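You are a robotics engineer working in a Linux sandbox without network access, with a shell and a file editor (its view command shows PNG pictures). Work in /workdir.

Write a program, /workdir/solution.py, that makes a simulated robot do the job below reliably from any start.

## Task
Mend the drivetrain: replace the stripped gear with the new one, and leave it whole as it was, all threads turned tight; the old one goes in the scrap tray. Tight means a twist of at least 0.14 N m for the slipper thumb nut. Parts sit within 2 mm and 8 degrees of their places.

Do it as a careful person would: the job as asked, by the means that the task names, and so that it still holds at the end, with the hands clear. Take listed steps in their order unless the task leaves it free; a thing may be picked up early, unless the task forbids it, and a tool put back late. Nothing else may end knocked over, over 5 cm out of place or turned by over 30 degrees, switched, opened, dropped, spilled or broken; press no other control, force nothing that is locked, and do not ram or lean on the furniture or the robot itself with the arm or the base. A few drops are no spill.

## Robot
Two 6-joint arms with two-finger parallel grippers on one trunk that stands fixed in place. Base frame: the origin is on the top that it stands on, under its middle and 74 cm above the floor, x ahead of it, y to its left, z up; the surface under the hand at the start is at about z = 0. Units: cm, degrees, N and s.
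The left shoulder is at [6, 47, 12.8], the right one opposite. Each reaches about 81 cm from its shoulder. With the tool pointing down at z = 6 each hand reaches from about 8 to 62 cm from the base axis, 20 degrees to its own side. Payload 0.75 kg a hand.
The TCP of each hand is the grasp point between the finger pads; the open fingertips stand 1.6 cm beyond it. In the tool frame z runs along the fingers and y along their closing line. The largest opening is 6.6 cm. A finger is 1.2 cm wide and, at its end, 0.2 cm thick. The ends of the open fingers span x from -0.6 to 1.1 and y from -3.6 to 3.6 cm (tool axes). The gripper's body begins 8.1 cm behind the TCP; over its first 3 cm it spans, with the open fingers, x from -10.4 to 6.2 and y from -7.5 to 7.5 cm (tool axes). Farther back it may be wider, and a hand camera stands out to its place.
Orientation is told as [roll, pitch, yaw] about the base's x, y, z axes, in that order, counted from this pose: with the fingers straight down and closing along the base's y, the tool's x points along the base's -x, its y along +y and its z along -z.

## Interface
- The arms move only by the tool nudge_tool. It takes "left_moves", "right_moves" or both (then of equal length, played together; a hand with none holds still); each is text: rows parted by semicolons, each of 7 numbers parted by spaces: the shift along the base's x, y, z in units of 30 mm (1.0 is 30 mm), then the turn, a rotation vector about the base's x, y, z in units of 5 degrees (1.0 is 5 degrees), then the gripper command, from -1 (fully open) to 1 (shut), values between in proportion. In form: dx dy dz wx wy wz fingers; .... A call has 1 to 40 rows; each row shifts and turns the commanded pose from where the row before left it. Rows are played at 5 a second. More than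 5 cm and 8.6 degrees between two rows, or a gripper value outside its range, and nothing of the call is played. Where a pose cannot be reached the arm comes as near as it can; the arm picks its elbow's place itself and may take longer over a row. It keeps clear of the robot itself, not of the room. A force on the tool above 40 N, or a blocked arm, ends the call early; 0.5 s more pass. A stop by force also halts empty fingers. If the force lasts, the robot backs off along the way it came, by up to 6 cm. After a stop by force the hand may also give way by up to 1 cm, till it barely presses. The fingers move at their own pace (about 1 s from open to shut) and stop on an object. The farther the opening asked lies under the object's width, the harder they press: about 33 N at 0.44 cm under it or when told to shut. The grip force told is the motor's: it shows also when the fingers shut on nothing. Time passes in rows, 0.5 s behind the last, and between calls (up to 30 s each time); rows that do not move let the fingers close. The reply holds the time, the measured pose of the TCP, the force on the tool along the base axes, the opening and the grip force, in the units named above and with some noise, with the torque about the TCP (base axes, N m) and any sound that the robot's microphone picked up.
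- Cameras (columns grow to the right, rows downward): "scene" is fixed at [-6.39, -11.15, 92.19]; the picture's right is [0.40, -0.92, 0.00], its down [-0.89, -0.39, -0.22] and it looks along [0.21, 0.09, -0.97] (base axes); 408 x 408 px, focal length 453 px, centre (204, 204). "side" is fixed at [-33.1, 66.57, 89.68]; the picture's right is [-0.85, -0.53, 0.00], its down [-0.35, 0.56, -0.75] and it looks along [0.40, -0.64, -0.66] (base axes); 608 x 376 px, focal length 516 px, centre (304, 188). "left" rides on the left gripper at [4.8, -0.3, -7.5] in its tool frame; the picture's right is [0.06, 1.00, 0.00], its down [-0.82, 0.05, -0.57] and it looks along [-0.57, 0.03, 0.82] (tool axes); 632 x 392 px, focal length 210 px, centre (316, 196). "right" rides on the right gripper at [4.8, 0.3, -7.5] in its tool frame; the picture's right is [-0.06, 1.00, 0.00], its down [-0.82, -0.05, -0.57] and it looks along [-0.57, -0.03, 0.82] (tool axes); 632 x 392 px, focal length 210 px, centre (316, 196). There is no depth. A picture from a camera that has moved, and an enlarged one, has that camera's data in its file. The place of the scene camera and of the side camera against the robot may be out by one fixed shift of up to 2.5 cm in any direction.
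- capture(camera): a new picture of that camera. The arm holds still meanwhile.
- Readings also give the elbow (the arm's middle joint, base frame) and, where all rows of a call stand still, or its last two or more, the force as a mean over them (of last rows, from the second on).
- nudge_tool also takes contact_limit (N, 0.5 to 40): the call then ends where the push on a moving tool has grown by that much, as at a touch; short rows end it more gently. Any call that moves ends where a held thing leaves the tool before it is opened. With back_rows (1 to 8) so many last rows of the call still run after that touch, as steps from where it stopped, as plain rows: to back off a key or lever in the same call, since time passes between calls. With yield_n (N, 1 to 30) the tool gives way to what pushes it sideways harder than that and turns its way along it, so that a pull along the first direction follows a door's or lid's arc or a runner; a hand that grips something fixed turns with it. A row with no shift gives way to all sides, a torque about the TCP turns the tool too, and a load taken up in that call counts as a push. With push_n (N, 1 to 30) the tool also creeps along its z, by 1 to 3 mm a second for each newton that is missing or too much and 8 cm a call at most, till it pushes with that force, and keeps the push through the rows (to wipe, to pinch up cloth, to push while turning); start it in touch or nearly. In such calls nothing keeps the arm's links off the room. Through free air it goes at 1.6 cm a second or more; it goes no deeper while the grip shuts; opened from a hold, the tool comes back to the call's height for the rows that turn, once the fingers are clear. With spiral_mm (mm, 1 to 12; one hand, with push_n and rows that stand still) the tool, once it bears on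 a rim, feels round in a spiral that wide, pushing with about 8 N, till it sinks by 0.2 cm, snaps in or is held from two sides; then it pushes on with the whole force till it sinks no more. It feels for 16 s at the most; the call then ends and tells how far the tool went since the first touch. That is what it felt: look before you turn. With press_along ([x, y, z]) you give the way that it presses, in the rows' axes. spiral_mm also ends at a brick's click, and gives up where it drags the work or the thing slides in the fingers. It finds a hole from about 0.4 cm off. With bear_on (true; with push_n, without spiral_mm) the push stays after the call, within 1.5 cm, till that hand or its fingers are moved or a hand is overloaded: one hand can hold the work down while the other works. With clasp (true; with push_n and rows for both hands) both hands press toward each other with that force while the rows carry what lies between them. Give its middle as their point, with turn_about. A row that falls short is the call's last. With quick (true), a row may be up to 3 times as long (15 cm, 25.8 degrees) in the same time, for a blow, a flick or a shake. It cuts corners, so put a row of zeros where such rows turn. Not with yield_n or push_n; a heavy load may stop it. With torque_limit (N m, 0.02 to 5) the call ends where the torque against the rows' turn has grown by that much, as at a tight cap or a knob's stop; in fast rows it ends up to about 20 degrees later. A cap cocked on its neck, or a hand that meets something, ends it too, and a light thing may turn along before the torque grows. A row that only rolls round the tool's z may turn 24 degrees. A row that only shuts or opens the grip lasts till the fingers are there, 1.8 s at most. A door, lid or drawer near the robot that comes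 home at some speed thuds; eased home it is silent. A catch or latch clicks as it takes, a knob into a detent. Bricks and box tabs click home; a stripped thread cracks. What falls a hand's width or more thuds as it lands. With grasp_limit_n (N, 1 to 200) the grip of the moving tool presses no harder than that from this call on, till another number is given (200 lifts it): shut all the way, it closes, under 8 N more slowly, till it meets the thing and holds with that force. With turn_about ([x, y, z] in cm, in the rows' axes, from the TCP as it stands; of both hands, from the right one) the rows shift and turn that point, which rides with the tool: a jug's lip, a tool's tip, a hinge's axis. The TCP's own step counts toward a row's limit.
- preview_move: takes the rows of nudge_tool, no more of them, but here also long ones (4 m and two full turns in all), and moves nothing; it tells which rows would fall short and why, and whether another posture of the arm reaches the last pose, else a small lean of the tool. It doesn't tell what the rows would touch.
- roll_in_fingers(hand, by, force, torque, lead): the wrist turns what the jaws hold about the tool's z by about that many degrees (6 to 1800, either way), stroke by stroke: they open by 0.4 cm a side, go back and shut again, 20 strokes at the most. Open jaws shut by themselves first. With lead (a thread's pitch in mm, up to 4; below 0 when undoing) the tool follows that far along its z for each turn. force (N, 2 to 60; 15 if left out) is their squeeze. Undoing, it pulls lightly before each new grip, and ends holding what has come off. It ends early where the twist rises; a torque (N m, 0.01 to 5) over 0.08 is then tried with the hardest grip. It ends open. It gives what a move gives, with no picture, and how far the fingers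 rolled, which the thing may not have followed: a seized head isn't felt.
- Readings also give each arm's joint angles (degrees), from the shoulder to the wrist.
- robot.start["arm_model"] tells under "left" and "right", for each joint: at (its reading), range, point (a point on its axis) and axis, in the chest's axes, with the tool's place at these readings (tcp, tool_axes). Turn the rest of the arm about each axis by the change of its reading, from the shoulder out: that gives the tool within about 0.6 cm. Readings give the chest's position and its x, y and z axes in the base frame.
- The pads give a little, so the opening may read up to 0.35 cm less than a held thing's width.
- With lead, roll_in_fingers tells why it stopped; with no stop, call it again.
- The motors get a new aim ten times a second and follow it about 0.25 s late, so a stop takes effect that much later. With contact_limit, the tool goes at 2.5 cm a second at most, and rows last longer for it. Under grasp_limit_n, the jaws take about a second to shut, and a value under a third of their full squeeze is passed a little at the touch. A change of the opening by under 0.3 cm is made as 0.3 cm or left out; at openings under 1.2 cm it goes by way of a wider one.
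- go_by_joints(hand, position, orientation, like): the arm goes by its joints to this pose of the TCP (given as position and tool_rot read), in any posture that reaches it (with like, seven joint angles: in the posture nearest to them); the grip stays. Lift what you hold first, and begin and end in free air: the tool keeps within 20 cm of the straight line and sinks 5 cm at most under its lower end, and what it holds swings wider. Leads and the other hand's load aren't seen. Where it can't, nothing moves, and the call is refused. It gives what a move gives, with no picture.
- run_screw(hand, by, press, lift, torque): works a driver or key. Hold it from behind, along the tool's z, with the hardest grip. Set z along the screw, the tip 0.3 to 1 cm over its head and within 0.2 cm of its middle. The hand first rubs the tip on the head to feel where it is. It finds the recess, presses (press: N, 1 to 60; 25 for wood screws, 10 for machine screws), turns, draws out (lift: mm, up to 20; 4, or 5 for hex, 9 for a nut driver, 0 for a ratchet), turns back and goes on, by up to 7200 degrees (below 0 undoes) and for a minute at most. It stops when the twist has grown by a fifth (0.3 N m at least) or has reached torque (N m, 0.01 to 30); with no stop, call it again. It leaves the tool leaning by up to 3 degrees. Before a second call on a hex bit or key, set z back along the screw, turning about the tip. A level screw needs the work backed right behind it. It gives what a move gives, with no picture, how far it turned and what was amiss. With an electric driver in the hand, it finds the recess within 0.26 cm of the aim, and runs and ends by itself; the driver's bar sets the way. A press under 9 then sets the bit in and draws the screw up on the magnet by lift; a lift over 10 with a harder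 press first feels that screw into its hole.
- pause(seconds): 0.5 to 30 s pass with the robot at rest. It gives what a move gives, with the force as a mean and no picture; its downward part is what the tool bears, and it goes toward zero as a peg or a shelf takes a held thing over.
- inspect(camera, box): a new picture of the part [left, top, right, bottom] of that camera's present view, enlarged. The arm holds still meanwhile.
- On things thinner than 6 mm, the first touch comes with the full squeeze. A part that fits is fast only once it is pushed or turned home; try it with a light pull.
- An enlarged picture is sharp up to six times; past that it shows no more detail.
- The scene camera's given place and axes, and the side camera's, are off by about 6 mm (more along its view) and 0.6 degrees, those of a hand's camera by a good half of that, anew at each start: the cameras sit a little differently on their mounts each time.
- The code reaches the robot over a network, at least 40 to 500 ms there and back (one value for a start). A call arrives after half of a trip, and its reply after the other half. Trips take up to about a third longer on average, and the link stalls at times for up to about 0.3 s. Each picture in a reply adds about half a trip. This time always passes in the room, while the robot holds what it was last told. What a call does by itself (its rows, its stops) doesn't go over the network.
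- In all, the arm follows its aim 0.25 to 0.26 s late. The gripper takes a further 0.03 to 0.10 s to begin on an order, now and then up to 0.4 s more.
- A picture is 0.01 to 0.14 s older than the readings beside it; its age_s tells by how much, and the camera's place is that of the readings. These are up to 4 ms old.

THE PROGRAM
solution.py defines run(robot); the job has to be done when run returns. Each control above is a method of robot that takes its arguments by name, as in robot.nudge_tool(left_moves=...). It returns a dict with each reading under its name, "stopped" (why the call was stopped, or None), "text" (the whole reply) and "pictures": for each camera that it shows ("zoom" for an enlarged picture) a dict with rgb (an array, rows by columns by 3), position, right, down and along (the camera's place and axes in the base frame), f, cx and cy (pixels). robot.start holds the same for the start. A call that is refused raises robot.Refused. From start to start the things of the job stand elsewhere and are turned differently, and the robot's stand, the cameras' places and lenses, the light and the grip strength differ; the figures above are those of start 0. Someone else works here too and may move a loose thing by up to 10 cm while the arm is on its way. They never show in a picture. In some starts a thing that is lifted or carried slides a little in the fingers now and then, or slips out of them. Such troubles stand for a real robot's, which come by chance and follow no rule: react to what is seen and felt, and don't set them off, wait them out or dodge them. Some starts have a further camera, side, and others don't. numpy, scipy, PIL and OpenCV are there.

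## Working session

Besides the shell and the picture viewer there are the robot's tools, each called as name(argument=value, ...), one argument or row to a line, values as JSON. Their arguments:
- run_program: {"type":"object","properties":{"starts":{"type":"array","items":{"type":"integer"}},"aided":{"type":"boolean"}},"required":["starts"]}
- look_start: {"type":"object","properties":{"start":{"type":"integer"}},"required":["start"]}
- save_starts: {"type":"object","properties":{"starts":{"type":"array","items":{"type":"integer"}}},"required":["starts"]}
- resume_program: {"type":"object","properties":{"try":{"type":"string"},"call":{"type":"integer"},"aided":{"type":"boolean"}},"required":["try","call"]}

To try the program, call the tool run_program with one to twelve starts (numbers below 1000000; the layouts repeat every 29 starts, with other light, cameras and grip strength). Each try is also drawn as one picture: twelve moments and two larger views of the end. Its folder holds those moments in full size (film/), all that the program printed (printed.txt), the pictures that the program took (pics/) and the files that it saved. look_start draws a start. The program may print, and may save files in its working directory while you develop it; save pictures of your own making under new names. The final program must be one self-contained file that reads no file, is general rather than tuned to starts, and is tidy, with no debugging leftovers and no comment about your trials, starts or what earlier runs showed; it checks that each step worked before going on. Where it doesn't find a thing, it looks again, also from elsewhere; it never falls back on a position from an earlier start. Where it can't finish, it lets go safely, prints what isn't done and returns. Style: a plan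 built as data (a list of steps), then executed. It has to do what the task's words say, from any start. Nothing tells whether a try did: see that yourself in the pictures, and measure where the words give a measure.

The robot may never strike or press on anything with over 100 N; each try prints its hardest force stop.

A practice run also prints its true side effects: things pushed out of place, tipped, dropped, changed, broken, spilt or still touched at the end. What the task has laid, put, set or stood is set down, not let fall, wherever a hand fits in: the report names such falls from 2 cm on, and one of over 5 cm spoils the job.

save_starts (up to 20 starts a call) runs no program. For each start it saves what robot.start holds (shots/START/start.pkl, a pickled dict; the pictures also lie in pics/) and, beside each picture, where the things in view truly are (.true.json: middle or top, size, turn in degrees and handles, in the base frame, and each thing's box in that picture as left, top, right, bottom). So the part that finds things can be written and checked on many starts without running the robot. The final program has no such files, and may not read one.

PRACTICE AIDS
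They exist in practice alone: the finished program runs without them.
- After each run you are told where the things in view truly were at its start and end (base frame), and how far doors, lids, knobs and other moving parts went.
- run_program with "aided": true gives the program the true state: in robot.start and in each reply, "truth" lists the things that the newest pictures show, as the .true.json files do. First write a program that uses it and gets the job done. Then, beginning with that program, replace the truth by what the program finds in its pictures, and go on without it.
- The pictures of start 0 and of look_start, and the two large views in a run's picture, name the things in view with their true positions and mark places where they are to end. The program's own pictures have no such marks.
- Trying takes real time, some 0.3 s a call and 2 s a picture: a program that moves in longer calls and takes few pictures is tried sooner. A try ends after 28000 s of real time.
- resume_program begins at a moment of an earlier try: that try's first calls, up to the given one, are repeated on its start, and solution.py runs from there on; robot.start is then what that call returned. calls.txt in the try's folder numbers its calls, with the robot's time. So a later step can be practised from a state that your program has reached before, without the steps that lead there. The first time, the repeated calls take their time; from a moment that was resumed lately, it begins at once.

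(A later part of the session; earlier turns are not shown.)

```bash
cd /workdir && cat src/60_job.py src/70_plan.py
```

```text
# ------------------------------------------------------------------------------------------ the job

TURNING_HEIGHT = NUT_SEAT + 1.15  # the nut is pinched no lower, so that the fingertips clear the gear
LIGHT_GRIP, TURNING_GRIP = 3, 20  # N; the light one lifts the nut, but slides off before it lifts the motor unit
TIGHT = 0.18  # N m; what the job asks for, and a margin for the noise of the reading
OFFSETS = [(0, 0), (0, 0)] + [tuple(0.12 * normal) for normal in circle(1, 6)[1]]  # aims at a fit, in turn

Stroke = namedtuple("Stroke", "lean first last")  # the hand's lean on the nut, and its least and greatest yaw


def gear_yaws(hand, motor):
    """The yaws at which both fingers on the fitted gear stay clear of the pinion, the clearest first."""
    yaws = [wrapped(yaw_of(motor) + half + off) for off in (0, -12, 12, -24, 24, -36, 36) for half in (0, 180)]
    return [yaw for yaw in yaws if abs(yaw - 30 * hand.sign) < 90]


def sits_at(place, height, within):
    """Whether a place in the motor unit's axes is on the shaft at that height."""
    return norm(place[:2]) < 0.4 and abs(place[2] - height) < within


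class Repair(Bench):
    """The job's actions and checks.  An action can be begun anew from wherever a mishap has left the parts."""

    def __init__(self, robot):
        super().__init__(robot)
        self.stroke = None
        self.undone = 0.0  # turns of the nut from its seat, as the hand has counted them
        self.idle = []  # (yaw, twist) as read while the nut ran free
        self.gear_moved = self.threaded = self.tight = False

    @property
    def motor(self):
        return self.at[MOTOR.name]

    # Getting ready

    def seat_cameras(self):
        for hand in self.hands:
            if not hand.camera_seated:
                self.travel(hand, (18, 22 * hand.sign, 23), (15 * len(hand.pictures) - 60) * hand.sign, 0)
                hand.pictures.append(self.robot.capture(camera=hand.side)["pictures"][hand.side])
                self.retire(hand)
                hand.seat_camera()

    def cameras_are_seated(self):
        return all(hand.camera_seated for hand in self.hands)

    def survey(self):
        """Finds the motor unit, the tray, and the leaflet that stands close behind them."""
        hand, overview = self.right, self.robot.capture(camera="scene")["pictures"]["scene"]
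        self.find(hand, MOTOR)
        if not self.see(hand, TRAY):
            self.find(hand, TRAY)
        self.travel(hand, (26, -4, 24), 0, 0)
        near, within = self.motor[:2, 3] + (17, 0), (10, 20)
        for view in View(overview, told_camera(overview)), hand.look():
            leaflet = find_leaflet(view, near, within)
            if leaflet is not None:
                self.at[LEAFLET.name], near, within = leaflet, leaflet[:2, 3], (4, 3)

    def things_are_found(self):
        return MOTOR.name in self.at and TRAY.name in self.at

    # Turning the nut

    def plan_stroke(self, motor):
        """A long turn of the right hand on the nut, at no more lean than that needs."""
        strokes, place = [], apply(motor, TURNING_HEIGHT * UP)
        for lean in FINE_LEANS:
            eases = {yaw: self.ease(self.right, Grip(place, yaw, lean)) for yaw in range(-90, 31, 5)}
            for least in (0.0, -0.4, -0.8):
                runs = [list(run) for easy, run in groupby(eases, lambda yaw: eases[yaw] > least) if easy]
                yaws = max(runs, key=len, default=[0])
                strokes.append((min(yaws[-1] - yaws[0], 85) - lean + 70 * least, Stroke(lean, yaws[0], yaws[-1])))
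        self.stroke = max(strokes)[1]
        if self.stroke.last - self.stroke.first < 30:
            raise Trouble("the nut is out of reach")
        return self.stroke

    def nut_grip(self, motor, end):
        stroke = self.plan_stroke(motor)
        return Grip(apply(motor, TURNING_HEIGHT * UP), getattr(stroke, end), stroke.lean)

    def grip_fitted_nut(self, end, squeeze):
        """Grips the nut on the stud, with the hand at one end of its stroke."""
        hand = self.right
        near = self.stroke and norm(hand.place - apply(self.motor, NUT_SEAT * UP)) < 4
        if near:
            hand.twist(getattr(self.stroke, end) - hand.yaw)
        if not (near and self.see(hand, MOTOR) and norm(self.motor[:2, 3] - hand.place[:2]) < 1.0):
            hand.set_gap(gap_for(NUT))
            self.approach(hand, MOTOR, lambda motor: self.nut_grip(motor, end), [(1.8, 0.15)])
        hand.go(reaching(apply(self.motor, TURNING_HEIGHT * UP), getattr(self.stroke, end), self.stroke.lean), 0.15)
        height = NUT_SEAT + PITCH * np.clip(self.undone, 0, THREAD_TURNS)
        self.grasp(hand, NUT, self.motor @ pose(place=height * UP), squeeze)

    def turn_nut(self, yaw, dip=0.15):
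        """Turns the gripped nut till the hand has that yaw, dipping so much in a stroke; gives whether it got there."""
        start = self.right.yaw
        stopped = self.right.twist(yaw - start, dip * abs(yaw - start) / (self.stroke.last - self.stroke.first))
        self.undone += (self.right.yaw - start) / 360
        return not stopped

    def nut_comes_away(self):
        """Lifts the hand a little with a light grip: a free nut comes along, one on its thread stays behind."""
        hand, start = self.right, self.right.place[2]
        hand.set_gap(0, grasp_limit_n=LIGHT_GRIP)
        for _ in range(12):
            hand.rise(0.4, 0.35)
            risen = hand.place[2] - start
            seen = hand.holding and risen > 0.45 and self.check_load(hand) and self.see(hand, MOTOR)
            over_stud = self.height_on_shaft(hand)[1] - STUD_TOP
            if not hand.holding or (seen and over_stud < 0.05):
                break
            if (seen and over_stud > 0.25) or risen > NUT_HEIGHT + 0.4:
                hand.set_gap(0, grasp_limit_n=FIRM_GRIP)
                hand.rise(1.0)
                return True
        self.let_go(hand)
        self.at[NUT.name] = self.motor @ pose(place=(NUT_SEAT + PITCH * THREAD_TURNS) * UP)
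        return False

    # Taking apart

    def unscrew_nut(self):
        """Undoes the nut stroke by stroke.  Held by the nut, the hand also learns how its readings drift."""
        if self.undone > THREAD_TURNS - 1 and self.nut_is_off():
            return
        hand, limit, drifts = self.right, self.undone + 1.5 * THREAD_TURNS, []
        while self.undone < limit:
            self.grip_fitted_nut("first", FIRM_GRIP if self.undone < 0.5 else TURNING_GRIP)
            place, yaw = hand.place, hand.yaw
            if self.turn_nut(self.stroke.last):
                drifts.append((hand.place - place) / (hand.yaw - yaw))
                hand.drift = np.median(drifts, 0)
            if self.undone < THREAD_TURNS - 1:
                self.let_go(hand)
            elif self.nut_comes_away():
                return

    def nut_is_off(self):
        if self.right.load:
            return self.check_load(self.right)
        return not sits_at(self.seen_on(self.right, NUT, MOTOR), STUD_TOP, 1.0)

    def pick_nut(self):
        hand, lean = self.right, self.plan_stroke(self.motor).lean
        self.pick(hand, NUT, lambda nut: self.easiest(
            hand, [[Grip(pinch_on(NUT, nut), -yaw, lean)] for yaw in YAWS], *AROUND))

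    def set_nut_aside(self):
        if self.right.load or not self.nut_lies_aside():
            self.pick_nut()
            self.put_aside(self.right)

    def nut_lies_aside(self):
        if not self.see(self.right, NUT):
            self.find(self.right, NUT)
        return self.clearance([self.at[NUT.name][:3, 3]], *AROUND) > 2 and self.at[NUT.name][2, 3] < 2

    def lift_old_gear(self):
        hand, tray = self.right, apply(self.at[TRAY.name], UP)
        if self.gear_moved and self.old_gear_is_off():
            return

        def grip_on(motor):
            place = pinch_on(OLD_GEAR, motor) + GEAR_SEAT * UP
            return self.easiest(hand, [[Grip(place, yaw, lean), Grip(tray, -YAWS[0], lean)]
                                       for yaw in gear_yaws(hand, motor) for lean in LEANS])

        hand.set_gap(WIDEST)
        self.approach(hand, MOTOR, grip_on, [(2.5, 0.2), (0.5, 0.15), (0, 0.15)])
        self.grasp(hand, OLD_GEAR, self.motor @ pose(place=GEAR_SEAT * UP))
        if hand.gap > OLD_GEAR.width + 0.07:
            raise Trouble("the fingers have caught the plate under the gear")
        self.gear_moved = True
        hand.rise(2.4, 0.25)

    def old_gear_is_off(self):
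        if self.right.load:
            return self.check_load(self.right) and self.height_on_shaft(self.right)[1] > STUD_TOP
        return not sits_at(self.seen_on(self.right, OLD_GEAR, MOTOR), GEAR_SEAT, 0.8)

    def scrap_old_gear(self):
        hand = self.right
        if not hand.load and self.old_gear_is_in_tray():
            return
        self.pick(hand, OLD_GEAR, lambda gear: self.easiest(
            hand, [[Grip(pinch_on(OLD_GEAR, gear), -yaw, lean)] for yaw in YAWS for lean in LEANS[3:]], *AROUND))
        tray = self.approach(hand, TRAY, lambda tray: self.easiest(
            hand, [[Grip(apply(tray, UP), -yaw, hand.lean)] for yaw in YAWS]), [(7, 0.6)])
        self.set_down(hand, apply(tray, TRAY_FLOOR * UP) + hand.pose[:3, 2] * [2, 2, 0])
        hand.rise(TRAVEL - hand.place[2], 2.0)

    def old_gear_is_in_tray(self):
        place = self.seen_on(self.right, OLD_GEAR, TRAY)
        return abs(place[:2]).max() < 4.5 and place[2] < TRAY_FLOOR + 1.0

    # Putting together

    def over_shaft(self, hand, height, offset):
        """The hand's pose with the held part on the shaft's axis at that height, a bore square to the hub."""
        part, seat = hand.load
        yaw = yaw_of(hand.pose @ seat)
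        yaw += 0 if part is NUT else wrapped(yaw_of(self.motor) - yaw, 60)
        return upright(apply(self.motor, (*offset, height)), yaw) @ inv(seat)

    def height_on_shaft(self, hand, offset=(0, 0)):
        """How far the held part's underside is beside the shaft's axis, and how high."""
        place = apply(inv(self.motor), (hand.pose @ hand.load.seat)[:3, 3])
        return norm(place[:2] - offset), place[2]

    def centre_on_shaft(self, hand, height, within, offset=(0, 0)):
        """Steers the held part onto the shaft's axis till a new look finds it that close."""
        for _ in range(4):
            hand.go(self.over_shaft(hand, height, offset), 0.8 * within, 0.5)
            if not (self.check_load(hand) and self.see(hand, MOTOR)):
                raise Trouble(f"the {hand.load.thing.name} and the motor unit do not both show")
            beside, reached = self.height_on_shaft(hand, offset)
            if beside < within and abs(reached - height) < 0.25:
                break
        return self.over_shaft(hand, height, offset)

    def pick_new_gear(self):
        """Takes the new gear so that its bore will be square to the hub with the fingers clear of the pinion."""
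        hand = self.left

        def grip_on(gear):
            offset, shaft = wrapped(yaw_of(gear) - yaw_of(self.motor), 60), apply(self.motor, NUT_SEAT * UP)
            return self.easiest(hand, [
                [Grip(pinch_on(NEW_GEAR, gear), yaw + offset + sixth, lean), Grip(shaft, yaw, lean)]
                for yaw in gear_yaws(hand, self.motor) for lean in FINE_LEANS for sixth in (0, -60, 60)], *AROUND)

        self.pick(hand, NEW_GEAR, grip_on)

    def fit_new_gear(self):
        hand = self.left
        self.retire(self.right)
        self.find(hand, MOTOR)
        if NEW_GEAR.name in self.at and self.new_gear_is_seated():
            return
        self.pick_new_gear()
        bore = yaw_of(hand.pose @ hand.load.seat) - hand.yaw

        def grip_on(motor):
            yaws = [wrapped(yaw_of(motor) - bore + sixth) for sixth in range(0, 360, 60)]
            clear = sorted((yaw for yaw in yaws if abs(wrapped(yaw - yaw_of(motor), 180)) < 45), key=abs)
            return self.easiest(hand, [[Grip(apply(motor, NUT_SEAT * UP), yaw, hand.lean)] for yaw in clear])

        self.approach(hand, MOTOR, grip_on, [])
        self.check_load(hand)
        hand.go(self.over_shaft(hand, STUD_TOP + 2.0, (0, 0)), 0.5)
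        self.centre_on_shaft(hand, STUD_TOP + 0.7, 0.15)
        for offset in OFFSETS:
            hand.sink(self.centre_on_shaft(hand, BOSS_TOP + 0.45, 0.06, offset), 2.0, relief=0.15)
            self.check_load(hand)
            if self.height_on_shaft(hand)[1] < GEAR_SEAT + 0.4:
                self.let_go(hand)
                return hand.rise(3.0, 0.75)
        raise Trouble("the new gear does not go onto the hub")

    def new_gear_is_seated(self):
        return sits_at(self.seen_on(self.left, NEW_GEAR, MOTOR), GEAR_SEAT, 0.3)

    def start_nut(self):
        hand = self.right
        self.retire(self.left)
        if not self.nut_rests_on_stud():
            self.pick_nut()
            self.approach(hand, MOTOR, lambda motor: self.nut_grip(motor, "last")._replace(lean=hand.lean), [])
            self.check_load(hand)
        for offset in OFFSETS:
            if hand.load:
                self.centre_on_shaft(hand, STUD_TOP + 0.9, 0.15)
                hand.sink(self.centre_on_shaft(hand, STUD_TOP + 0.45, 0.06, offset), 1.0, relief=0.0)
            else:
                self.grip_fitted_nut("last", TURNING_GRIP)
            self.undone = THREAD_TURNS
            self.turn_nut(self.stroke.first, dip=0.3)
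            self.threaded = not self.nut_comes_away()
            if self.threaded:
                return
            hand.twist(self.stroke.last - hand.yaw)
        raise Trouble("the nut does not catch its thread")

    def nut_rests_on_stud(self):
        last_seen = apply(inv(self.motor), self.at[NUT.name][:3, 3])
        return norm(last_seen[:2]) < 2 and sits_at(self.seen_on(self.right, NUT, MOTOR), STUD_TOP - 0.2, 0.5)

    def nut_is_threaded(self):
        return self.threaded and self.nut_rests_on_stud()

    def tighten_nut(self):
        """Turns the nut down by steps, till the twist has grown well above that of the idle turns."""
        hand, strain, limit = self.right, 0.0, min(self.undone, 0) - 2
        self.tight = False
        while self.undone > limit and not self.tight:
            near = self.undone < 0.6
            self.grip_fitted_nut("last", FIRM_GRIP if near else TURNING_GRIP)
            usual = np.polyfit(*np.transpose(self.idle), 2) if len(self.idle) > 12 else None
            count = int(np.ceil((self.stroke.last - self.stroke.first) / (8 if near else 30)))
            for yaw in np.linspace(self.stroke.last, self.stroke.first, count + 1)[1:]:
                turned, twist = self.turn_nut(yaw), hand.reply["right_moment"][2]
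                excess = 0.0 if usual is None else twist - np.polyval(usual, yaw)
                strain = max(0.0, 0.85 * strain + excess - 0.08)
                self.tight = strain > 0.35 and excess > TIGHT
                if self.tight or not turned:
                    break
                if not near:
                    self.idle.append((yaw, twist))
            self.let_go(hand)
        hand.rise(3.0)

    def nut_is_tight(self):
        return self.tight and sits_at(self.seen_on(self.right, NUT, MOTOR), NUT_SEAT, 0.2)

    # Ending, and mishaps

    def clear_hands(self):
        for hand in self.hands:
            if not self.is_retired(hand):
                self.retire(hand)

    def hands_are_clear(self):
        return all(map(self.is_retired, self.hands))

    def empty_hands(self):
        """Leaves a held part on the shaft if it is on it, else on the bench, and lifts the hands clear."""
        for hand in self.hands:
            if hand.load:
                beside, height = self.height_on_shaft(hand)
                on_shaft = beside < 0.5 and height < (STUD_TOP + 0.1 if hand.load.thing is NUT else GEAR_SEAT + 0.4)
                if hand.holding and not on_shaft:
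                    self.put_aside(hand)
                else:
                    self.let_go(hand)
            if hand.place[2] < TRAVEL - 1:
                hand.rise(TRAVEL - hand.place[2], 1.0)


# ----------------------------------------------------------------------------------------- the plan

Step = namedtuple("Step", "aim action check")

PLAN = [
    Step("find where the cameras sit on the hands", Repair.seat_cameras, Repair.cameras_are_seated),
    Step("find the motor unit and the scrap tray", Repair.survey, Repair.things_are_found),
    Step("unscrew the thumb nut", Repair.unscrew_nut, Repair.nut_is_off),
    Step("set the nut aside", Repair.set_nut_aside, Repair.nut_lies_aside),
    Step("lift the stripped gear off", Repair.lift_old_gear, Repair.old_gear_is_off),
    Step("put the stripped gear in the scrap tray", Repair.scrap_old_gear, Repair.old_gear_is_in_tray),
    Step("fit the new gear", Repair.fit_new_gear, Repair.new_gear_is_seated),
    Step("start the nut on its thread", Repair.start_nut, Repair.nut_is_threaded),
    Step("turn the nut tight", Repair.tighten_nut, Repair.nut_is_tight),
    Step("take the hands clear", Repair.clear_hands, Repair.hands_are_clear),
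]
ATTEMPTS = 4


def attempt(job, action, check=lambda job: True):
    """Runs an action and its check; gives what went wrong, or None."""
    try:
        action(job)
        return None if check(job) else "the check did not bear it out"
    except (Trouble, job.robot.Refused) as trouble:
        return str(trouble)


def carry_out(job, step):
    for _ in range(ATTEMPTS):
        mishap = attempt(job, step.action, step.check)
        if mishap is None:
            return True
        print(f"Trying to {step.aim}: {mishap}.")
        attempt(job, Repair.empty_hands)
    return False


def run(robot):
    job = Repair(robot)
    for index, step in enumerate(PLAN):
        if not carry_out(job, step):
            attempt(job, Repair.empty_hands)
            attempt(job, Repair.clear_hands)
            print("Not done:", "; ".join(left.aim for left in PLAN[index:]) + ".")
            return
        print(f"Done: {step.aim}.")
```

```bash
cd /workdir && cat src/10_geometry.py src/40_hand.py
```

```text
"""Mend the drivetrain: nut off, stripped gear to the scrap tray, new gear on, nut on and tight.

The arm's readings are millimetres and degrees off, so every grasp and every fit is steered by the
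hand's own camera: outline models of the parts are fitted to its pictures, and the camera's seat on
the hand is found from the fingertips.  Units are cm, degrees and N; poses are 4 x 4 matrices.
"""
from collections import namedtuple
from itertools import groupby

import cv2
import numpy as np
from scipy.ndimage import gaussian_filter1d
from scipy.spatial.transform import Rotation

inv, norm = np.linalg.inv, np.linalg.norm


class Trouble(Exception):
    """A step did not work."""


# ---------------------------------------------------------------------------------------- geometry

DOWN = np.diag([-1.0, 1.0, -1.0])  # tool axes with the fingers straight down, at zero yaw
PINCH = np.array([0.0, 0.0, 1.1])  # the point between the pads where parts are held, in tool axes
UP = np.array([0.0, 0.0, 1.0])


def pose(rotation=np.eye(3), place=(0, 0, 0)):
    result = np.eye(4)
    result[:3, :3], result[:3, 3] = rotation, place
    return result


def turn(vector):
    return Rotation.from_rotvec(np.array(vector, float), degrees=True).as_matrix()


def turn_vector(rotation):
    return Rotation.from_matrix(rotation).as_rotvec(degrees=True)


def upright(place, yaw=0.0):
    return pose(turn([0, 0, yaw]), place)


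def reaching(place, yaw=0.0, lean=0.0):
    """The tool's pose with its pinch point at a place, leaning about the fingers' closing line."""
    rotation = turn([0, 0, yaw]) @ turn([0, lean, 0]) @ DOWN
    return pose(rotation, np.array(place) - rotation @ PINCH)


def shifted(frame, shift):
    return pose(frame[:3, :3], frame[:3, 3] + shift)


def apply(frame, points):
    return np.asarray(points, float) @ frame[:3, :3].T + frame[:3, 3]


def difference(goal, now):
    """The shift and the turn vector that lead from one pose to another."""
    return np.r_[goal[:3, 3] - now[:3, 3], turn_vector(goal[:3, :3] @ now[:3, :3].T)]


def yaw_of(frame):
    return float(np.degrees(np.arctan2(-frame[0, 1], frame[1, 1])))


def lean_of(frame):
    return float(np.degrees(np.arccos(min(1.0, abs(frame[2, 2])))))


def levelling(frame):
    """The least rotation that stands the frame's z axis upright."""
    axis = np.cross(frame[:3, 2], [0, 0, 1])
    return turn(axis / max(norm(axis), 1e-9) * np.degrees(np.arctan2(norm(axis), frame[2, 2])))


def wrapped(angle, period=360.0):
    return (angle + period / 2) % period - period / 2


# -------------------------------------------------------------------------------------------- hands

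JOINTS = [0, 1, 3, 4, 5, 6]  # the moving ones among the seven that are told
DEAD_BAND = np.array([0.15, 0.7, 0.4, 0.12, 0.08, 0.1])  # how far friction lets each trail its command
LEAST_STEP = np.array([0.2, 0.1, 0.3, 0.03, 0.03, 0.4])  # smaller errors are left to other joints
EASY_RANGE = np.array([(-74, 74), (-60, 60), (55, 150), (-90, 90), (30, 105), (-165, 165)])  # clear of all stops
LEEWAY = np.array([2, 10, 15, 20, 10, 8])  # how far each joint may still go beyond its easy range
BASE_RADIUS = 12.5  # nearer to the axis of the arm's first joint, the hand may meet the arm's base
OPEN, SHUT = -1.0, 1.0
ROW_UNITS = np.array([3.0, 3.0, 3.0, 5.0, 5.0, 5.0])

Load = namedtuple("Load", "thing seat")  # what a hand holds, and its pose in tool axes


class Hand:
    """One arm with its gripper and camera.  Its poses are the readings, with their tilt put right."""

    def __init__(self, robot, side):
        self.robot, self.side, self.sign = robot, side, 1 if side == "left" else -1
        self.model = robot.start["arm_model"][side]
        self.grip, self.load, self.camera_seated = OPEN, None, False
        self.trail = np.zeros(6)  # how far each joint stands behind its command
        self.slant = np.eye(3)  # the readings' tilt error, in axes that swing with the first joint
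        self.drift = np.zeros(3)  # how far the readings wander in each degree of a twist on the spot
        self.read(robot.start)
        self.pictures = [robot.start["pictures"][side]]
        self.mount = self.told_mount = inv(self.told) @ told_camera(self.pictures[0])

    def read(self, reply):
        self.reply = reply
        turned = Rotation.from_euler("xyz", reply[self.side + "_tool_rot"], degrees=True).as_matrix()
        self.told = pose(turned @ DOWN, reply[self.side + "_position"])
        self.joints = np.array(reply[self.side + "_joint angles"], float)[JOINTS]
        self.gap = float(reply[self.side + "_finger_gap"])
        self.swing = turn([0, 0, -self.sign * self.joints[0]])
        return reply

    @property
    def tilt(self):
        return self.swing @ self.slant @ self.swing.T

    @property
    def pose(self):
        return pose(self.tilt @ self.told[:3, :3], self.told[:3, 3])

    @property
    def place(self):
        return apply(self.pose, PINCH)

    @property
    def yaw(self):
        return yaw_of(self.pose)

    @property
    def lean(self):
        """The lean at which the load is upright; with no load, the present one."""
        return float(np.degrees(np.arcsin(self.load.seat[0, 2] if self.load else self.pose[2, 0])))

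    @property
    def holding(self):
        return self.load is not None and self.gap > self.load.thing.width - 0.7

    def forward(self, joints):
        """The tool's pose at these joint angles, and its shift and turn for one degree of each."""
        frame, axes = pose(place=self.reply["chest position"]), []
        for index, angle in zip(JOINTS, joints):
            axis, point = np.array(self.model["axis"][index]), np.array(self.model["point"][index])
            axes.append((frame[:3, :3] @ axis, apply(frame, point)))
            rotation = turn(axis * (angle - self.model["at"][index]))
            frame = frame @ pose(rotation, point - rotation @ point)
        tool = frame @ pose(np.transpose(self.model["tool_axes"]), self.model["tcp"])
        axes, points = np.swapaxes(axes, 0, 1)
        return tool, np.c_[np.radians(np.cross(axes, tool[:3, 3] - points)), axes].T

    def jacobian(self, joints):
        return self.forward(joints)[1]

    def room(self, goal):
        """How far the joints keep within their easy range in a pose: 0 at its edge, -1 with no leeway left."""
        goal, joints = pose(self.tilt.T @ goal[:3, :3], goal[:3, 3]), np.array([65.0, 20, 90, 0, 75, 65])
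        for _ in range(15):
            tool, jacobian = self.forward(joints)
            step = np.linalg.lstsq(jacobian, difference(goal, tool), rcond=1e-3)[0]
            joints += step * min(1.0, 30 / max(abs(step).max(), 1e-9))
            if abs(step).max() < 0.5:
                return float((np.minimum(joints - EASY_RANGE[:, 0], EASY_RANGE[:, 1] - joints) / LEEWAY).min())
        return -9.0

    def from_base(self, points):
        """How far the nearest of some points keeps outside the circle around the arm's own base."""
        axis = np.add(self.reply["chest position"], self.model["point"][0])
        return float(norm((points - axis)[:, :2], axis=1).min()) - BASE_RADIUS

    def send(self, rows, **options):
        """Plays rows of a shift and a turn; gives the reason if they were cut short."""
        text = "; ".join(" ".join(f"{value:.5f}" for value in (*(row / ROW_UNITS), self.grip)) for row in rows)
        reply = self.read(self.robot.nudge_tool(**{self.side + "_moves": text}, **options))
        return reply["stopped"] or ("out of reach" if "out of reach" in reply["text"] else None)

    def play(self, motion, pace=2.0):
        """Plays a shift and turn in equal rows of at most pace cm."""
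        count = int(np.clip(np.ceil(max(norm(motion[:3]) / pace, norm(motion[3:]) / 7.5)), 1, 40))
        return self.send([motion / count] * count)

    def take_up(self, motion):
        """The extra command, as a shift and turn, that takes up the dead bands before a motion."""
        jacobian = self.jacobian(self.joints)
        wanted = np.linalg.lstsq(jacobian, motion / norm(motion), rcond=1e-3)[0]
        trail = np.where(abs(wanted) > 0.03, np.sign(wanted) * DEAD_BAND, self.trail)
        extra, self.trail = jacobian @ (trail - self.trail), trail
        return extra

    def twist(self, angle, dip=0.0):
        """Turns the hand about the upright through its pinch point, counter-clockwise as seen from above."""
        count = int(np.clip(np.ceil(abs(angle) / 8), 1, 39))
        turning = self.tilt.T @ UP * angle / count

        def heading():
            return np.r_[np.cross(self.told[:3, :3] @ PINCH, np.radians(turning)), turning]

        rows = [self.take_up(heading())] + [np.r_[(angle * self.drift - dip * UP) / count, turning]] * count
        stopped = self.send(rows, turn_about=list(self.told[:3, :3] @ PINCH))
        self.take_up(heading())
        return stopped

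    def advance(self, motion, pace=2.0):
        """Moves by a shift and turn, taking up the dead band of each joint that has to reverse."""
        before = joints = self.joints
        for _ in range(8 if norm(motion[:3]) > 2 else 0):
            joints = joints + np.linalg.lstsq(self.jacobian(joints), motion / 8, rcond=1e-3)[0]
        jacobian = self.jacobian(joints)
        wanted = np.linalg.lstsq(jacobian, motion, rcond=1e-3)[0]
        extra = np.where(abs(wanted) > 0.02, np.sign(wanted) * DEAD_BAND - self.trail, 0)
        stopped = self.play(motion + jacobian @ extra, pace)
        went = self.joints - before
        self.trail = np.clip(self.trail + wanted + extra - went, -DEAD_BAND, DEAD_BAND)
        self.trail = np.where((abs(went) > 0.25) & (went * wanted > 0), np.sign(wanted) * DEAD_BAND, self.trail)
        if stopped:
            self.trail[:] = 0
        return stopped

    def rise(self, height, pace=0.5):
        return self.advance(np.r_[height * UP, 0, 0, 0], pace)

    def sink(self, line, depth, relief, step=0.15):
        """Goes down the upright through a pose by small steps till the hand bears on something, and eases off."""
        start, lag = self.told[2, 3], 0.0
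        for count in range(int(1.5 * depth / step)):
            before = self.told[2, 3]
            motion = self.trim(self.error_to(shifted(line, (before - step - line[2, 3]) * UP)))
            if self.advance(motion):
                return True
            short = min(self.told[2, 3] - before - motion[2], step) if count else 0.0
            lag = max(0.0, lag + short - 0.25 * step)
            if lag > 1.2 * step or start - self.told[2, 3] > depth:
                break
        self.play(np.r_[(lag + relief) * UP, 0, 0, 0])
        return lag > 1.2 * step

    def error_to(self, goal):
        return difference(pose(self.tilt.T @ goal[:3, :3], goal[:3, 3]), self.told)

    def trim(self, error):
        """The part of a small error that is worth moving for, with the wrist making the finest steps."""
        jacobian = self.jacobian(self.joints)
        weights = np.array([1, 1, 0.4, 0.03, 0.03, 0.03])
        moving = np.ones(6, bool)
        for group in ([0, 2], [1, 5], [3, 4]):
            step = np.linalg.lstsq(jacobian * moving * weights[:, None], error * weights, rcond=1e-4)[0]
            moving[group] = abs(step[group]) > LEAST_STEP[group]
        return jacobian @ (step * moving)

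    def go(self, goal, within=1.0, pace=2.5, tries=6):
        """Goes straight to a pose through free air, and corrects until it is that close or is held back."""
        stops, unmet = 0, np.zeros(3)
        for attempt in range(tries + 1):
            error = self.error_to(goal)
            if norm(error[:2]) < within and abs(error[2]) < max(within, 0.15) and norm(error[3:]) < 1 + 3 * within:
                return True
            if norm(unmet) > 0.8:
                self.play(np.r_[-unmet, 0, 0, 0])
                break
            if attempt < tries:
                fine = norm(error[:3]) < 0.8 and norm(error[3:]) < 2
                motion, before = self.trim(error) if fine else error, self.told[:3, 3]
                stopped = self.advance(motion, pace)
                stops += bool(stopped)
                unmet = (unmet + motion[:3] - (self.told[:3, 3] - before)) * (fine and not stopped)
                if self.load and not self.holding:
                    raise Trouble(f"the {self.load.thing.name} has slipped from the fingers")
                if stops > 1:
                    raise Trouble(f"the {self.side} hand is held up: {stopped}")
        return False

    def set_gap(self, gap, **options):
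        self.grip = float(np.clip(1 - 2 * gap / WIDEST, OPEN, SHUT))
        self.send([np.zeros(6)] * 2, **options)

    def blockers(self):
        finger = np.vstack([FINGER_EDGES.reshape(-1, 3), FINGER_ROOT]) - [0, (WIDEST - self.gap) / 2, 0]
        held = [cloud_of(self.load.thing.shape[0], self.pose @ self.load.seat, 1.1)] if self.load else []
        return [apply(self.pose, finger * [1, side, 1]) for side in (1, -1)] + held

    def look(self, at=None):
        """A new view: the whole picture, or one enlarged so that it just shows the given points."""
        whole = View(self.pictures[0], self.pose @ self.mount)
        size = np.array(whole.rgb.shape[1::-1])
        pixels = np.array([(0, 0), size]) if at is None else whole.project(at)
        low, high = np.clip(pixels.min(0) - 10, 0, size), np.clip(pixels.max(0) + 10, 0, size)
        extent = size * np.clip(((high - low) / size).max(), 0.25, 1.0)
        low = np.clip((low + high - extent) / 2, 0, size - extent)
        if extent[0] < 0.9 * size[0]:
            box = [int(edge) for edge in (*low, *(low + extent))]
            picture = self.robot.inspect(camera=self.side, box=box)["pictures"]["zoom"]
        else:
            picture = self.robot.capture(camera=self.side)["pictures"][self.side]
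        self.told = told_camera(picture) @ inv(self.told_mount)
        return View(picture, self.pose @ self.mount, self.blockers())

    def seat_camera(self):
        """Finds the camera's place on the hand from the open fingers, dark in all pictures so far."""
        self.pictures.append(self.robot.capture(camera=self.side)["pictures"][self.side])
        brightest = np.max([picture["rgb"] for picture in self.pictures], 0)
        fit = fit_fingertips(View(dict(self.pictures[0], rgb=brightest), self.mount))
        if fit.share > 0.8:
            self.mount, self.camera_seated = inv(fit.pose) @ self.mount, True

    def level_by(self, frame):
        """Puts the tilt right by a thing seen that truly stands upright; gives its corrected pose."""
        rotation = levelling(frame)
        self.slant = self.swing.T @ rotation @ self.swing @ self.slant
        tcp = self.told[:3, 3]
        return pose(rotation, tcp - rotation @ tcp) @ frame
```

```bash
cd /workdir && cat src/20_shapes.py src/35_things.py; cat dev/e.py; cat dev/build.sh dev/sum.sh; cat dev/sl.py; ls
```

```text
# ------------------------------------------------------------------------------ shapes of the parts

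# A shape is a list of upright prisms.  Each has outline points with outward normals, a height range,
# and a measure of colour that falls on leaving it (None: the prism only hides what lies below it).
# "teeth" is the pitch of a toothed outline, below 0 where it follows the roots instead of the tips;
# "face" is "far" where only the far top edge shows well.
Prism = namedtuple("Prism", "xy normals low high colour teeth face", defaults=(0.0, "all"))


def tint(*mix):
    return lambda rgb, top: rgb @ np.float32(mix)


def opposite(colour):
    return lambda rgb, top: -colour(rgb, top)


def blue(rgb, top):
    return np.maximum(rgb @ np.float32([-0.8, -1.2, 2]), 0)


def like_top(rgb, top):
    return -norm(rgb - top, axis=-1)


RED, GREY_ON_RED, GREY_ON_WOOD, DARK = tint(1, -1.3, 0), tint(-1, 1.3, 0), tint(-1, -0.3, 0.6), tint(-1, 0, 0)


def circle(radius, count, centre=(0, 0)):
    angles = np.arange(count) * 2 * np.pi / count
    normals = np.c_[np.cos(angles), np.sin(angles)]
    return normals * radius + centre, normals


def polygon(corners, spacing, margin=0.03):
    points, normals = [], []
    for a, b in zip(corners, np.roll(corners, -1, 0)):
        count = max(2, round(norm(b - a) / spacing))
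        along = margin + (1 - 2 * margin) * (np.arange(count) + 0.5) / count
        points.append(a + along[:, None] * (b - a))
        normals.append(np.tile([b[1] - a[1], a[0] - b[0]] / norm(b - a), (count, 1)))
    return np.vstack(points), np.vstack(normals)


def rectangle(middle, length, width, spacing, radius=0.0):
    corners = []
    for k, (sx, sy) in enumerate([(1, 1), (-1, 1), (-1, -1), (1, -1)]):
        for angle in np.radians(90 * k + np.array([0, 30, 60, 90] if radius else [0])):
            corners.append((middle + sx * (length / 2 - radius) + radius * np.cos(angle),
                            sy * (width / 2 - radius) + radius * np.sin(angle)))
    return polygon(np.array(corners), spacing)


GEAR_RADIUS, GEAR_HEIGHT = 2.6, 1.0
NUT_RADIUS, NUT_HEIGHT = 1.09, 1.4
BASE_TOP, PLATE_TOP, GEAR_SEAT, BOSS_TOP, NUT_SEAT, STUD_TOP = 1.5, 7.0, 7.5, 8.4, 8.5, 9.1
PINION_X = 3.25
PITCH, THREAD_TURNS = 0.08, 6.25
TRAY_FLOOR, TRAY_RIM = 0.4, 2.8
LEAFLET_WIDTH = 42.0

# The motor unit: origin on the bench under the shaft, x toward the pinion and a flat of the hub.
MOTOR_SHAPE = [
    Prism(*rectangle(0.505, 10.2, 5.19, 0.25, 1.16), 6.79, PLATE_TOP, RED),
    Prism(*rectangle(1.62, 14.97, 9.96, 0.4), 0.05, 1.49, GREY_ON_WOOD),
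    Prism(*rectangle(0.5, 10.6, 5.4, 2.0), BASE_TOP, 6.79, None),
    Prism(*circle(0.9, 12, (PINION_X, 0)), 7.1, 8.6, None),
    Prism(*circle(GEAR_RADIUS, 24), GEAR_SEAT, NUT_SEAT, None),
    Prism(*circle(NUT_RADIUS, 12), NUT_SEAT, NUT_SEAT + NUT_HEIGHT, None),
] + [Prism(*circle(0.28, 10, (x, side * y)), PLATE_TOP, PLATE_TOP + 0.05, GREY_ON_RED)
     for x, y in ((-3.6, 1.5), (4.0, 1.4)) for side in (-1, 1)]

# Loose things: origin in the middle of the underside; a gear's x points to a flat of its bore.
NUT_SHAPE = [
    Prism(*circle(NUT_RADIUS, 64), 0.0, NUT_HEIGHT, blue, 0.17, "far"),
    Prism(*circle(0.27, 16), NUT_HEIGHT, NUT_HEIGHT, opposite(blue)),
]
GEAR_SHAPE = [
    Prism(*circle(GEAR_RADIUS, 80), 0.0, GEAR_HEIGHT, like_top, 0.33, "far"),
    Prism(*polygon(circle(0.75, 12)[0][1::2], 0.13, 0.12), GEAR_HEIGHT, GEAR_HEIGHT, opposite(like_top)),
]
STRIPPED_SHAPE = [Prism(*circle(2.4, 80), 0.0, GEAR_HEIGHT, like_top, -0.33, "far"), GEAR_SHAPE[1]]
TRAY_SHAPE = [Prism(*rectangle(0.0, 13.0, 12.0, 0.4, 0.9), 0.2, TRAY_RIM - 0.1, RED)]

# One finger at the widest opening, in tool axes, as the hand's camera sees its outline:
# outer edge, end, inner edge.
WIDEST = 6.6
FINGER_EDGES = np.array([[(1.309, 4.206, -0.5), (0.835, 3.454, 1.6)],
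                         [(0.835, 3.303, 1.6), (-0.153, 3.303, 1.6)],
                         [(-0.153, 3.303, 1.6), (-1.45, 3.621, -2.5)]])
FINGER_ROOT = np.array([(2.3, 6.4, -4.5), (-1.9, 3.3, -4.5), (-1.9, 6.4, -4.5)])

# What the hand must not run into: boxes in each thing's own axes, and points on the hand's hull.
Box = namedtuple("Box", "middle half_size")
LEAFLET_BOX = Box(pose(turn([0, 27, 0])) @ pose(place=(5, 0, 14.9)), (5, LEAFLET_WIDTH / 2, 14.9))
MOTOR_BOX = Box(pose(place=(0.5, 0, 4.5)), (5.3, 2.7, 4.5))
BASE_BOX = Box(pose(place=(1.6, 0, 0.75)), (7.5, 5.0, 0.75))
TRAY_BOX = Box(pose(place=(0, 0, 1.4)), (6.5, 6.0, 1.4))
HAND_HULL = np.array([(x, side * y, z) for side in (1, -1) for x, y, z in [
    (0.3, 3.0, 1.5), (-1.4, 4.5, -2.0), (1.6, 4.5, -2.0), (-1.9, 6.4, -4.5), (2.3, 6.4, -4.5), (0, 7.5, -8.1),
    (6.2, 2.0, -8.1), (-5.0, 5.0, -8.1), (-10.4, 3.0, -8.1), (-10.4, 3.0, -12.0)]])


def distance_to(box, frame, points):
    """How far the nearest of some points is from a thing's box; below 0 inside it."""
    beyond = abs(apply(inv(frame @ box.middle), points)) - box.half_size
    return float((norm(np.maximum(beyond, 0), axis=-1) + np.minimum(beyond.max(-1), 0)).min())


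# ------------------------------------------------------------------------------- finding the things

def redness(rgb):
    return np.clip((rgb @ np.float32([1, -1.6, 0.6]) / (rgb[..., 0] + 15) - 0.22) / 0.17, 0, 1)


def blueness(rgb):
    return np.clip((rgb[..., 2] - rgb[..., :2].max(-1)) / (rgb[..., 2] + 15) / 0.25, 0, 1.2)


def greyness(rgb):
    return np.clip((rgb.min(-1) / (rgb.max(-1) + 1) - 0.4) / 0.3, 0, 1)


def whiteness(rgb):
    return 1.5 * np.log(np.maximum(rgb.min(-1), 50) / 50) * (0.5 + 0.5 * greyness(rgb))


def darkness(rgb):
    return greyness(rgb) * np.clip((190 - rgb.max(-1)) / 70, 0, 1)


def plate_template(x, y):
    plate = (abs(x - 0.5) < 5.1) & (abs(y) < 2.6)
    band = (abs(x - 0.5) < 6.3) & (abs(y) < 3.8) & ~plate
    radius = np.hypot(x, y)
    return 1.0 * (plate & (radius > 2.6) & (np.hypot(x - PINION_X, y) > 0.9)) - 0.7 * band - 1.0 * (radius < 1.2)


def tray_template(x, y):
    outside = np.maximum(abs(x) - 6.5, abs(y) - 6.0)
    return 1.0 * ((outside < 0) & (outside > -2.5)) - 1.0 * ((outside >= 0) & (outside < 1.5))


def leaflet_template(x, y):
    inside = (x >= 0) & (x < 3) & (abs(y) < LEAFLET_WIDTH / 2)
    return 1.0 * inside - 1.0 * (~inside & (abs(x) < 3) & (abs(y) < LEAFLET_WIDTH / 2 + 3))


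def disc_template(radius):
    return lambda x, y: 1.0 * (np.hypot(x, y) < radius) - 1.0 * (abs(np.hypot(x, y) - 1.25 * radius) < 0.2 * radius)


# A thing is sought by matching its template to the evidence of its colour on level maps, for each
# height that it may stand at.  "yaws" are tried in matching, "twins" are the turns that look alike,
# "reach" is how far a match may be off, and "width" is what the fingers feel of a part.
Thing = namedtuple("Thing", "name shape evidence template size heights yaws twins reach width", defaults=(0, 0))

MOTOR = Thing("motor unit", MOTOR_SHAPE, redness, plate_template, 8.0, [0], range(0, 180, 5), [0, 180], 1.0)
TRAY = Thing("scrap tray", TRAY_SHAPE, redness, tray_template, 11.0, [0], range(0, 180, 10), [0, 90], 2.4)
NUT = Thing("nut", NUT_SHAPE, blueness, disc_template(NUT_RADIUS), 1.8, [0.5, 8], [0], [0], 0.6, 2.03)
NEW_GEAR = Thing("new gear", GEAR_SHAPE, whiteness, disc_template(GEAR_RADIUS), 4.0, [1, 8], [0], [0, 20, 40],
                 1.0, 4.87)
OLD_GEAR = NEW_GEAR._replace(name="stripped gear", shape=STRIPPED_SHAPE, evidence=darkness)
LEAFLET = Thing("leaflet", None, None, leaflet_template, 25.0, [0], range(-30, 31, 2), [0])


def best_matches(evidence, places, thing, allowed):
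    """The best places and yaws of a thing's template on a map."""
    steps = np.arange(-thing.size, thing.size + MAP_CELL / 2, MAP_CELL)
    x, y = np.meshgrid(steps, steps)
    scores = []
    for yaw in np.radians(thing.yaws):
        kernel = thing.template(x * np.cos(yaw) + y * np.sin(yaw), y * np.cos(yaw) - x * np.sin(yaw))
        scores.append(cv2.filter2D(evidence, -1, kernel / kernel[kernel > 0].sum(), borderType=cv2.BORDER_CONSTANT))
    score, which = np.max(scores, 0) * allowed, np.argmax(scores, 0)
    for _ in range(6):
        at = np.unravel_index(score.argmax(), score.shape)
        if score[at] > 0.25:
            yield places[at][:2], thing.yaws[which[at]]
        score[norm(places - places[at], axis=-1) < 0.5 * thing.size] = -1


def refine(view, thing, guess, reach):
    """The thing's pose near a guess, or None if the picture does not bear it out."""
    doubt = (1, 1, 1, 1, 1, 20) if thing.width else (1, 1, 1, 4, 4, 10)
    fit = fit_shape(view, thing.shape, fit_shape(view, thing.shape, guess, reach, doubt).pose, reach / 3, doubt)
    share, count = (0.55, 25) if thing.width else (0.8, 50)
    return fit if fit.share > share and fit.count > count and lean_of(fit.pose) < 15 else None


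def best_of(fits):
    return max(filter(None, fits), key=lambda fit: fit.share, default=None)


def detect(view, thing, middle, plausible):
    """The best fit of a thing at a plausible place on the bench around a point, or None."""
    fits = []
    for height in thing.heights:
        rgb, seen, places = view.from_above(middle, height + thing.shape[0].high, 20 + thing.size)
        allowed = seen & plausible(thing, places - thing.shape[0].high * UP)
        for place, yaw in best_matches(thing.evidence(rgb) * seen, places, thing, allowed):
            for twin in thing.twins:
                guess = upright([*place, height], yaw + twin)
                if thing is MOTOR:
                    guess = guess @ pose(place=(-0.5 * bool(twin), 0, 0))
                    guess = fit_shape(view, MOTOR_SHAPE[:1] + MOTOR_SHAPE[3:6], guess, 1.2, (2, 2, 2, 1, 1, 10)).pose
                fit = refine(view, thing, guess, thing.reach)
                if fit and abs(fit.pose[2, 3] - height) < 3.0 and plausible(thing, fit.pose[:3, 3]):
                    fits.append(fit)
    return best_of(fits)


def bare_map(view, middle, half_size):
    """Which cells of a map of the bench are bare wood, which are seen at all, and their places."""
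    rgb, seen, places = view.from_above(middle, 0.0, half_size)
    shade = cv2.blur(rgb, (3, 3)) + 1
    hue = shade / shade.sum(-1, keepdims=True)
    wooden = seen & (hue[..., 0] > hue[..., 2] + 0.08) & (hue[..., 1] > hue[..., 2] + 0.03)
    wood = np.median(shade[wooden if wooden.any() else seen], 0)
    return seen & (norm(hue - wood / wood.sum(), axis=-1) < 0.05) & (shade.sum(-1) > 0.5 * wood.sum()), seen, places


def find_leaflet(view, near, within):
    """The middle of the standing leaflet's foot, with x pointing in under it; or None."""
    bare, seen, places = bare_map(view, (33, 0), 38)
    allowed = (abs(places[..., :2] - near) < within).all(-1)
    matches = best_matches((seen & ~bare) - 0.4 * ~seen, places, LEAFLET, allowed)
    return next((upright([*place, 0], yaw) for place, yaw in matches), None)


def bare_spots(view, middle, least):
    """The roomiest places on the bare bench, each with the room around it, where that is enough."""
    bare, _, places = bare_map(view, middle, 16)
    room = cv2.distanceTransform(np.pad(bare, 1).astype(np.uint8), cv2.DIST_L2, 5)[1:-1, 1:-1] * MAP_CELL
    room, places = room[::8, ::8].ravel(), places[::8, ::8].reshape(-1, 3)
    return [(places[index], room[index]) for index in np.argsort(-room)[:40] if room[index] > least]


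def run(robot):
    instrument(); VERBOSE[0] = 2
    steps(Repair(Spy(robot)))
#!/bin/bash
# build.sh [experiment.py]: library + debug helpers + experiment -> solution.py ; also dev/lib.py
cd /workdir
cat src/[1-8]*.py dev/dbg.py > dev/lib.py
if [ -n "$1" ]; then cat dev/lib.py "$1" > solution.py; fi
#!/bin/bash
# sum.sh run-number: retries, odd events, final torque steps
for d in runs/$1_start*; do echo "--- $d sinks: $(grep -c sank $d/printed.txt)  T: $(grep '^T ' $d/printed.txt | tail -4 | cut -d' ' -f4 | tr '\n' ' ') idle strain: $(grep '^T ' $d/printed.txt | head -n -6 | cut -d' ' -f5 | sort -g | tail -1) nut z: $(grep 'SEEN nut' $d/printed.txt | tail -1 | sed 's/.* \([0-9.]*\) *]/\1/') away: $(grep 'COMES' $d/printed.txt | cut -c14 | tr -d '\n') fails: $(grep -c FAILED $d/printed.txt)"; grep -E "Trying|GAVE|Traceback|Error|NONE|NOT SEEN|Not done|!!" $d/printed.txt | grep -v "left the tool" | cut -c1-170 | head -${2:-14}
done
import glob,re,sys
import numpy as np
for f in sorted(sum([glob.glob('runs/%s_start*/printed.txt'%n) for n in sys.argv[1:]],[])):
    last=None; out=[]
    for i,l in enumerate(open(f)):
        m=re.match(r'  (grasp|load v\d+) (nut|new gear|stripped gear) \[(.*?)\]',l)
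        if m:
            p=np.array(m[3].split(),float)
            if m[1]!='grasp' and last is not None and np.linalg.norm(p-last)>0.3: out.append('%d:%s %s%s'%(i,m[2],'(first) ' if first else '',(p-last).round(2)))
            last=p; first=m[1]=='grasp'
    if out: print(f[5:-12], out)
__pycache__
dev
keep
pics
runs
shots
solution.py
src
start0
```

```bash
cd /workdir && cat src/30_vision.py
```

```text
# ------------------------------------------------------------------------------------------- vision

Fit = namedtuple("Fit", "pose share count")  # share of the visible outline that was met, and its points
MAP_CELL = 0.25


def told_camera(picture):
    axes = np.array([picture["right"], picture["down"], picture["along"]], float).T
    return pose(Rotation.from_matrix(axes).as_matrix(), picture["position"])


class View:
    """A picture, the pose of its camera, and the point clouds of bodies that block its view."""

    def __init__(self, picture, camera, blockers=()):
        self.rgb = np.asarray(picture["rgb"], np.float32)
        self.f, self.centre = float(picture["f"]), np.array([picture["cx"], picture["cy"]], float)
        self.camera, self.blockers = camera, list(blockers)

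    def project(self, points):
        q = apply(inv(self.camera), points)
        return q[..., :2] / np.maximum(q[..., 2:], 0.1) * self.f + self.centre

    def sample(self, pixels):
        flat = (pixels.reshape(len(pixels), -1, 2) - 0.5).astype(np.float32)
        values = cv2.remap(self.rgb, flat, None, cv2.INTER_LINEAR, borderMode=cv2.BORDER_REPLICATE)
        return values.reshape(pixels.shape[:-1] + (3,))

    def shows(self, pixels, blockers=(), margin=3):
        """Which pixels lie in the picture and clear of the blocking bodies."""
        height, width = self.rgb.shape[:2]
        mask = np.zeros((height, width), np.uint8)
        for cloud in self.blockers + list(blockers):
            hull = cv2.convexHull(np.clip(self.project(cloud), -9000, 9000).astype(np.int32))
            cv2.fillConvexPoly(mask, hull, 1)
            cv2.polylines(mask, [hull], True, 1, 2 * margin)
        u, v = pixels[..., 0], pixels[..., 1]
        inside = (u > margin) & (u < width - margin) & (v > margin) & (v < height - margin)
        return inside & (mask[np.clip(v, 0, height - 1).astype(int), np.clip(u, 0, width - 1).astype(int)] == 0)

    def from_above(self, middle, height, half_size):
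        """The picture redrawn as a map of a level plane: colours, what is seen, and each cell's place."""
        steps = np.arange(-half_size, half_size + MAP_CELL / 2, MAP_CELL)
        x, y = np.meshgrid(middle[0] + steps, middle[1] + steps)
        places = np.dstack([x, y, np.full(x.shape, height)])
        pixels = self.project(places)
        return self.sample(pixels), self.shows(pixels, margin=1), places


def cloud_of(prism, frame, widened=1.0):
    rings = [np.c_[prism.xy * widened, np.full(len(prism.xy), z)] for z in (prism.low, prism.high)]
    return apply(frame, np.vstack(rings))


def image_normals(view, points, tangents, outward):
    """Pixels of outline points, with the outline's unit tangent and outward normal in the picture."""
    pixels = view.project(points)
    along = view.project(points + 0.01 * tangents) - pixels
    along /= np.maximum(norm(along, axis=1, keepdims=True), 1e-9)
    across = np.c_[along[:, 1], -along[:, 0]]
    across *= np.sign(((view.project(points + 0.01 * outward) - pixels) * across).sum(1))[:, None]
    return pixels, along, across


def find_edges(view, pixels, along, across, colour, reach, teeth=0.0, own=None):
    """Searches across an outline for the steepest fall of a measure of colour."""
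    offsets = np.arange(-reach - 2, reach + 2.01, 0.5)
    sideways = np.linspace(-1, 1, 9 if teeth else 3) * max(1.0, 0.55 * abs(teeth))
    grid = (pixels[:, None, None] + offsets[None, :, None, None] * across[:, None, None]
            + sideways[None, None, :, None] * along[:, None, None])
    mix = colour(view.sample(grid), own)
    profile = mix.max(2) if teeth > 0 else mix.min(2) if teeth < 0 else mix.mean(2)
    fall = -gaussian_filter1d(profile, 1.5, axis=1, order=1)[:, 3:-3]
    best = fall.argmax(1)
    peak = np.clip(best, 1, fall.shape[1] - 2)
    a, b, c = (fall[np.arange(len(pixels)), peak + k] for k in (-1, 0, 1))
    offset = offsets[3:-3][peak] + 0.25 * (a - c) / np.minimum(a - 2 * b + c, -1e-6)
    return pixels + offset[:, None] * across, (best == peak) & (b > 2.0)


def match_outline(view, shape, frame, reach):
    """For the visible outline of a shape: its points, the edges found for them, the edges' normals."""
    eye = apply(inv(frame), view.camera[:3, 3])
    top = view.project(apply(frame, np.c_[0.65 * shape[0].xy, np.full(len(shape[0].xy), shape[0].high)]))
    own, matches = np.median(view.sample(top), 0), []
    for prism in shape:
        if prism.colour is None:
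            continue
        near = ((eye[:2] - prism.xy) * prism.normals).sum(1) > 0
        points = np.c_[prism.xy, np.where(near, prism.low, prism.high)]
        outward = np.c_[prism.normals, np.zeros(len(points))] @ frame[:3, :3].T
        pixels, along, across = image_normals(view, apply(frame, points), np.cross(frame[:3, 2], outward), outward)
        above = [cloud_of(other, frame) for other in shape
                 if other.low >= prism.high - 0.01 and other.high > other.low + 0.1]
        keep = view.shows(pixels, above) & ~(near & (prism.face == "far"))
        if keep.any():
            teeth = prism.teeth * view.f / norm(eye - points[0])
            edges, met = find_edges(view, pixels[keep], along[keep], across[keep], prism.colour, reach, teeth, own)
            matches.append((points[keep], edges, across[keep], met))
    return [np.concatenate(column) for column in zip(*matches)]


def solve_pose(view, frame, points, edges, normals, guess, doubt, scale):
    """Robust least squares on the distances to the edges, held to the guess within the given doubt."""
    pivot = points.mean(0)

    def moved(base, x):
        return base @ pose(place=pivot) @ pose(turn(x[3:]), x[:3]) @ pose(place=-pivot)

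    def misses(candidate):
        return ((view.project(apply(candidate, points)) - edges) * normals).sum(1)

    stiffness = np.diag(1 / np.square(doubt))
    for _ in range(6):
        miss = misses(frame)
        slope = np.array([(misses(moved(frame, 1e-3 * axis)) - miss) * 1e3 for axis in np.eye(6)]).T
        weighted = slope.T / (1 + (miss / scale) ** 2)
        drift = inv(guess) @ frame
        drift = np.r_[apply(drift, pivot) - pivot, turn_vector(drift[:3, :3])]
        frame = moved(frame, -np.linalg.solve(weighted @ slope + stiffness, weighted @ miss + stiffness @ drift))
    return frame, misses(frame)


def fit_shape(view, shape, guess, reach, doubt=(1, 1, 1, 4, 4, 10)):
    """Fits a shape to the picture's edges, from a guess that is up to reach (cm) off."""
    depth = norm(apply(guess, [0, 0, shape[0].high]) - view.camera[:3, 3])
    frame, pixels = guess, max(3.0, reach * view.f / depth)
    for pixels in list(np.geomspace(pixels, 3.0, 5)) + [3.0]:
        match = match_outline(view, shape, frame, pixels)
        if not match or match[3].sum() < 8:
            return Fit(guess, 0.0, 0)
        points, edges, normals, met = match
        frame, miss = solve_pose(view, frame, points[met], edges[met], normals[met], guess, doubt, pixels / 5)
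    count = int((abs(miss) < max(1.2, 0.02 * view.f / depth)).sum())
    return Fit(frame, count / len(met), count)


def fit_fingertips(view):
    """The tool's pose and the share of the open fingers' outline met, in a view given in tool axes."""
    points, tangents = [], []
    for side in (1, -1):
        for (a, b), ends in zip(FINGER_EDGES * [1, side, 1], ((0, 0.9), (0.15, 0.85), (0.05, 1))):
            points.append(a + np.linspace(*ends, 14)[:, None] * (b - a))
            tangents.append(np.tile(side * (b - a) / norm(b - a), (14, 1)))
    points, tangents = np.vstack(points), np.vstack(tangents)
    outward = np.cross(points - view.camera[:3, 3], tangents)
    pixels, along, across = image_normals(view, points, tangents, outward)
    steps = np.arange(-0.9, 0.91, 0.06)
    shifts = np.stack(np.meshgrid(steps, steps, np.arange(-1.4, 1.41, 0.2)), -1).reshape(-1, 3) @ view.camera[:3, :3].T
    pixels = view.project(points + shifts[:, None])
    outside, inside = (np.log(view.sample(pixels + way * across)[..., 0] + 10) for way in (1.5, -1.5))
    frame = pose(place=shifts[np.clip(outside - inside, 0, 0.4).mean(1).argmax()])
    doubt = (1, 1, 1, 0.25, 0.25, 0.25)
    for reach in (4, 3, 2):
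        pixels, along, across = image_normals(view, apply(frame, points), tangents, outward)
        edges, met = find_edges(view, pixels, along, across, DARK, reach)
        if met.sum() < 8:
            return Fit(np.eye(4), 0.0, 0)
        frame, miss = solve_pose(view, frame, points[met], edges[met], across[met], np.eye(4), doubt, 0.6)
    return Fit(frame, float((abs(miss) < 0.8).sum() / len(points)), int(met.sum()))
```

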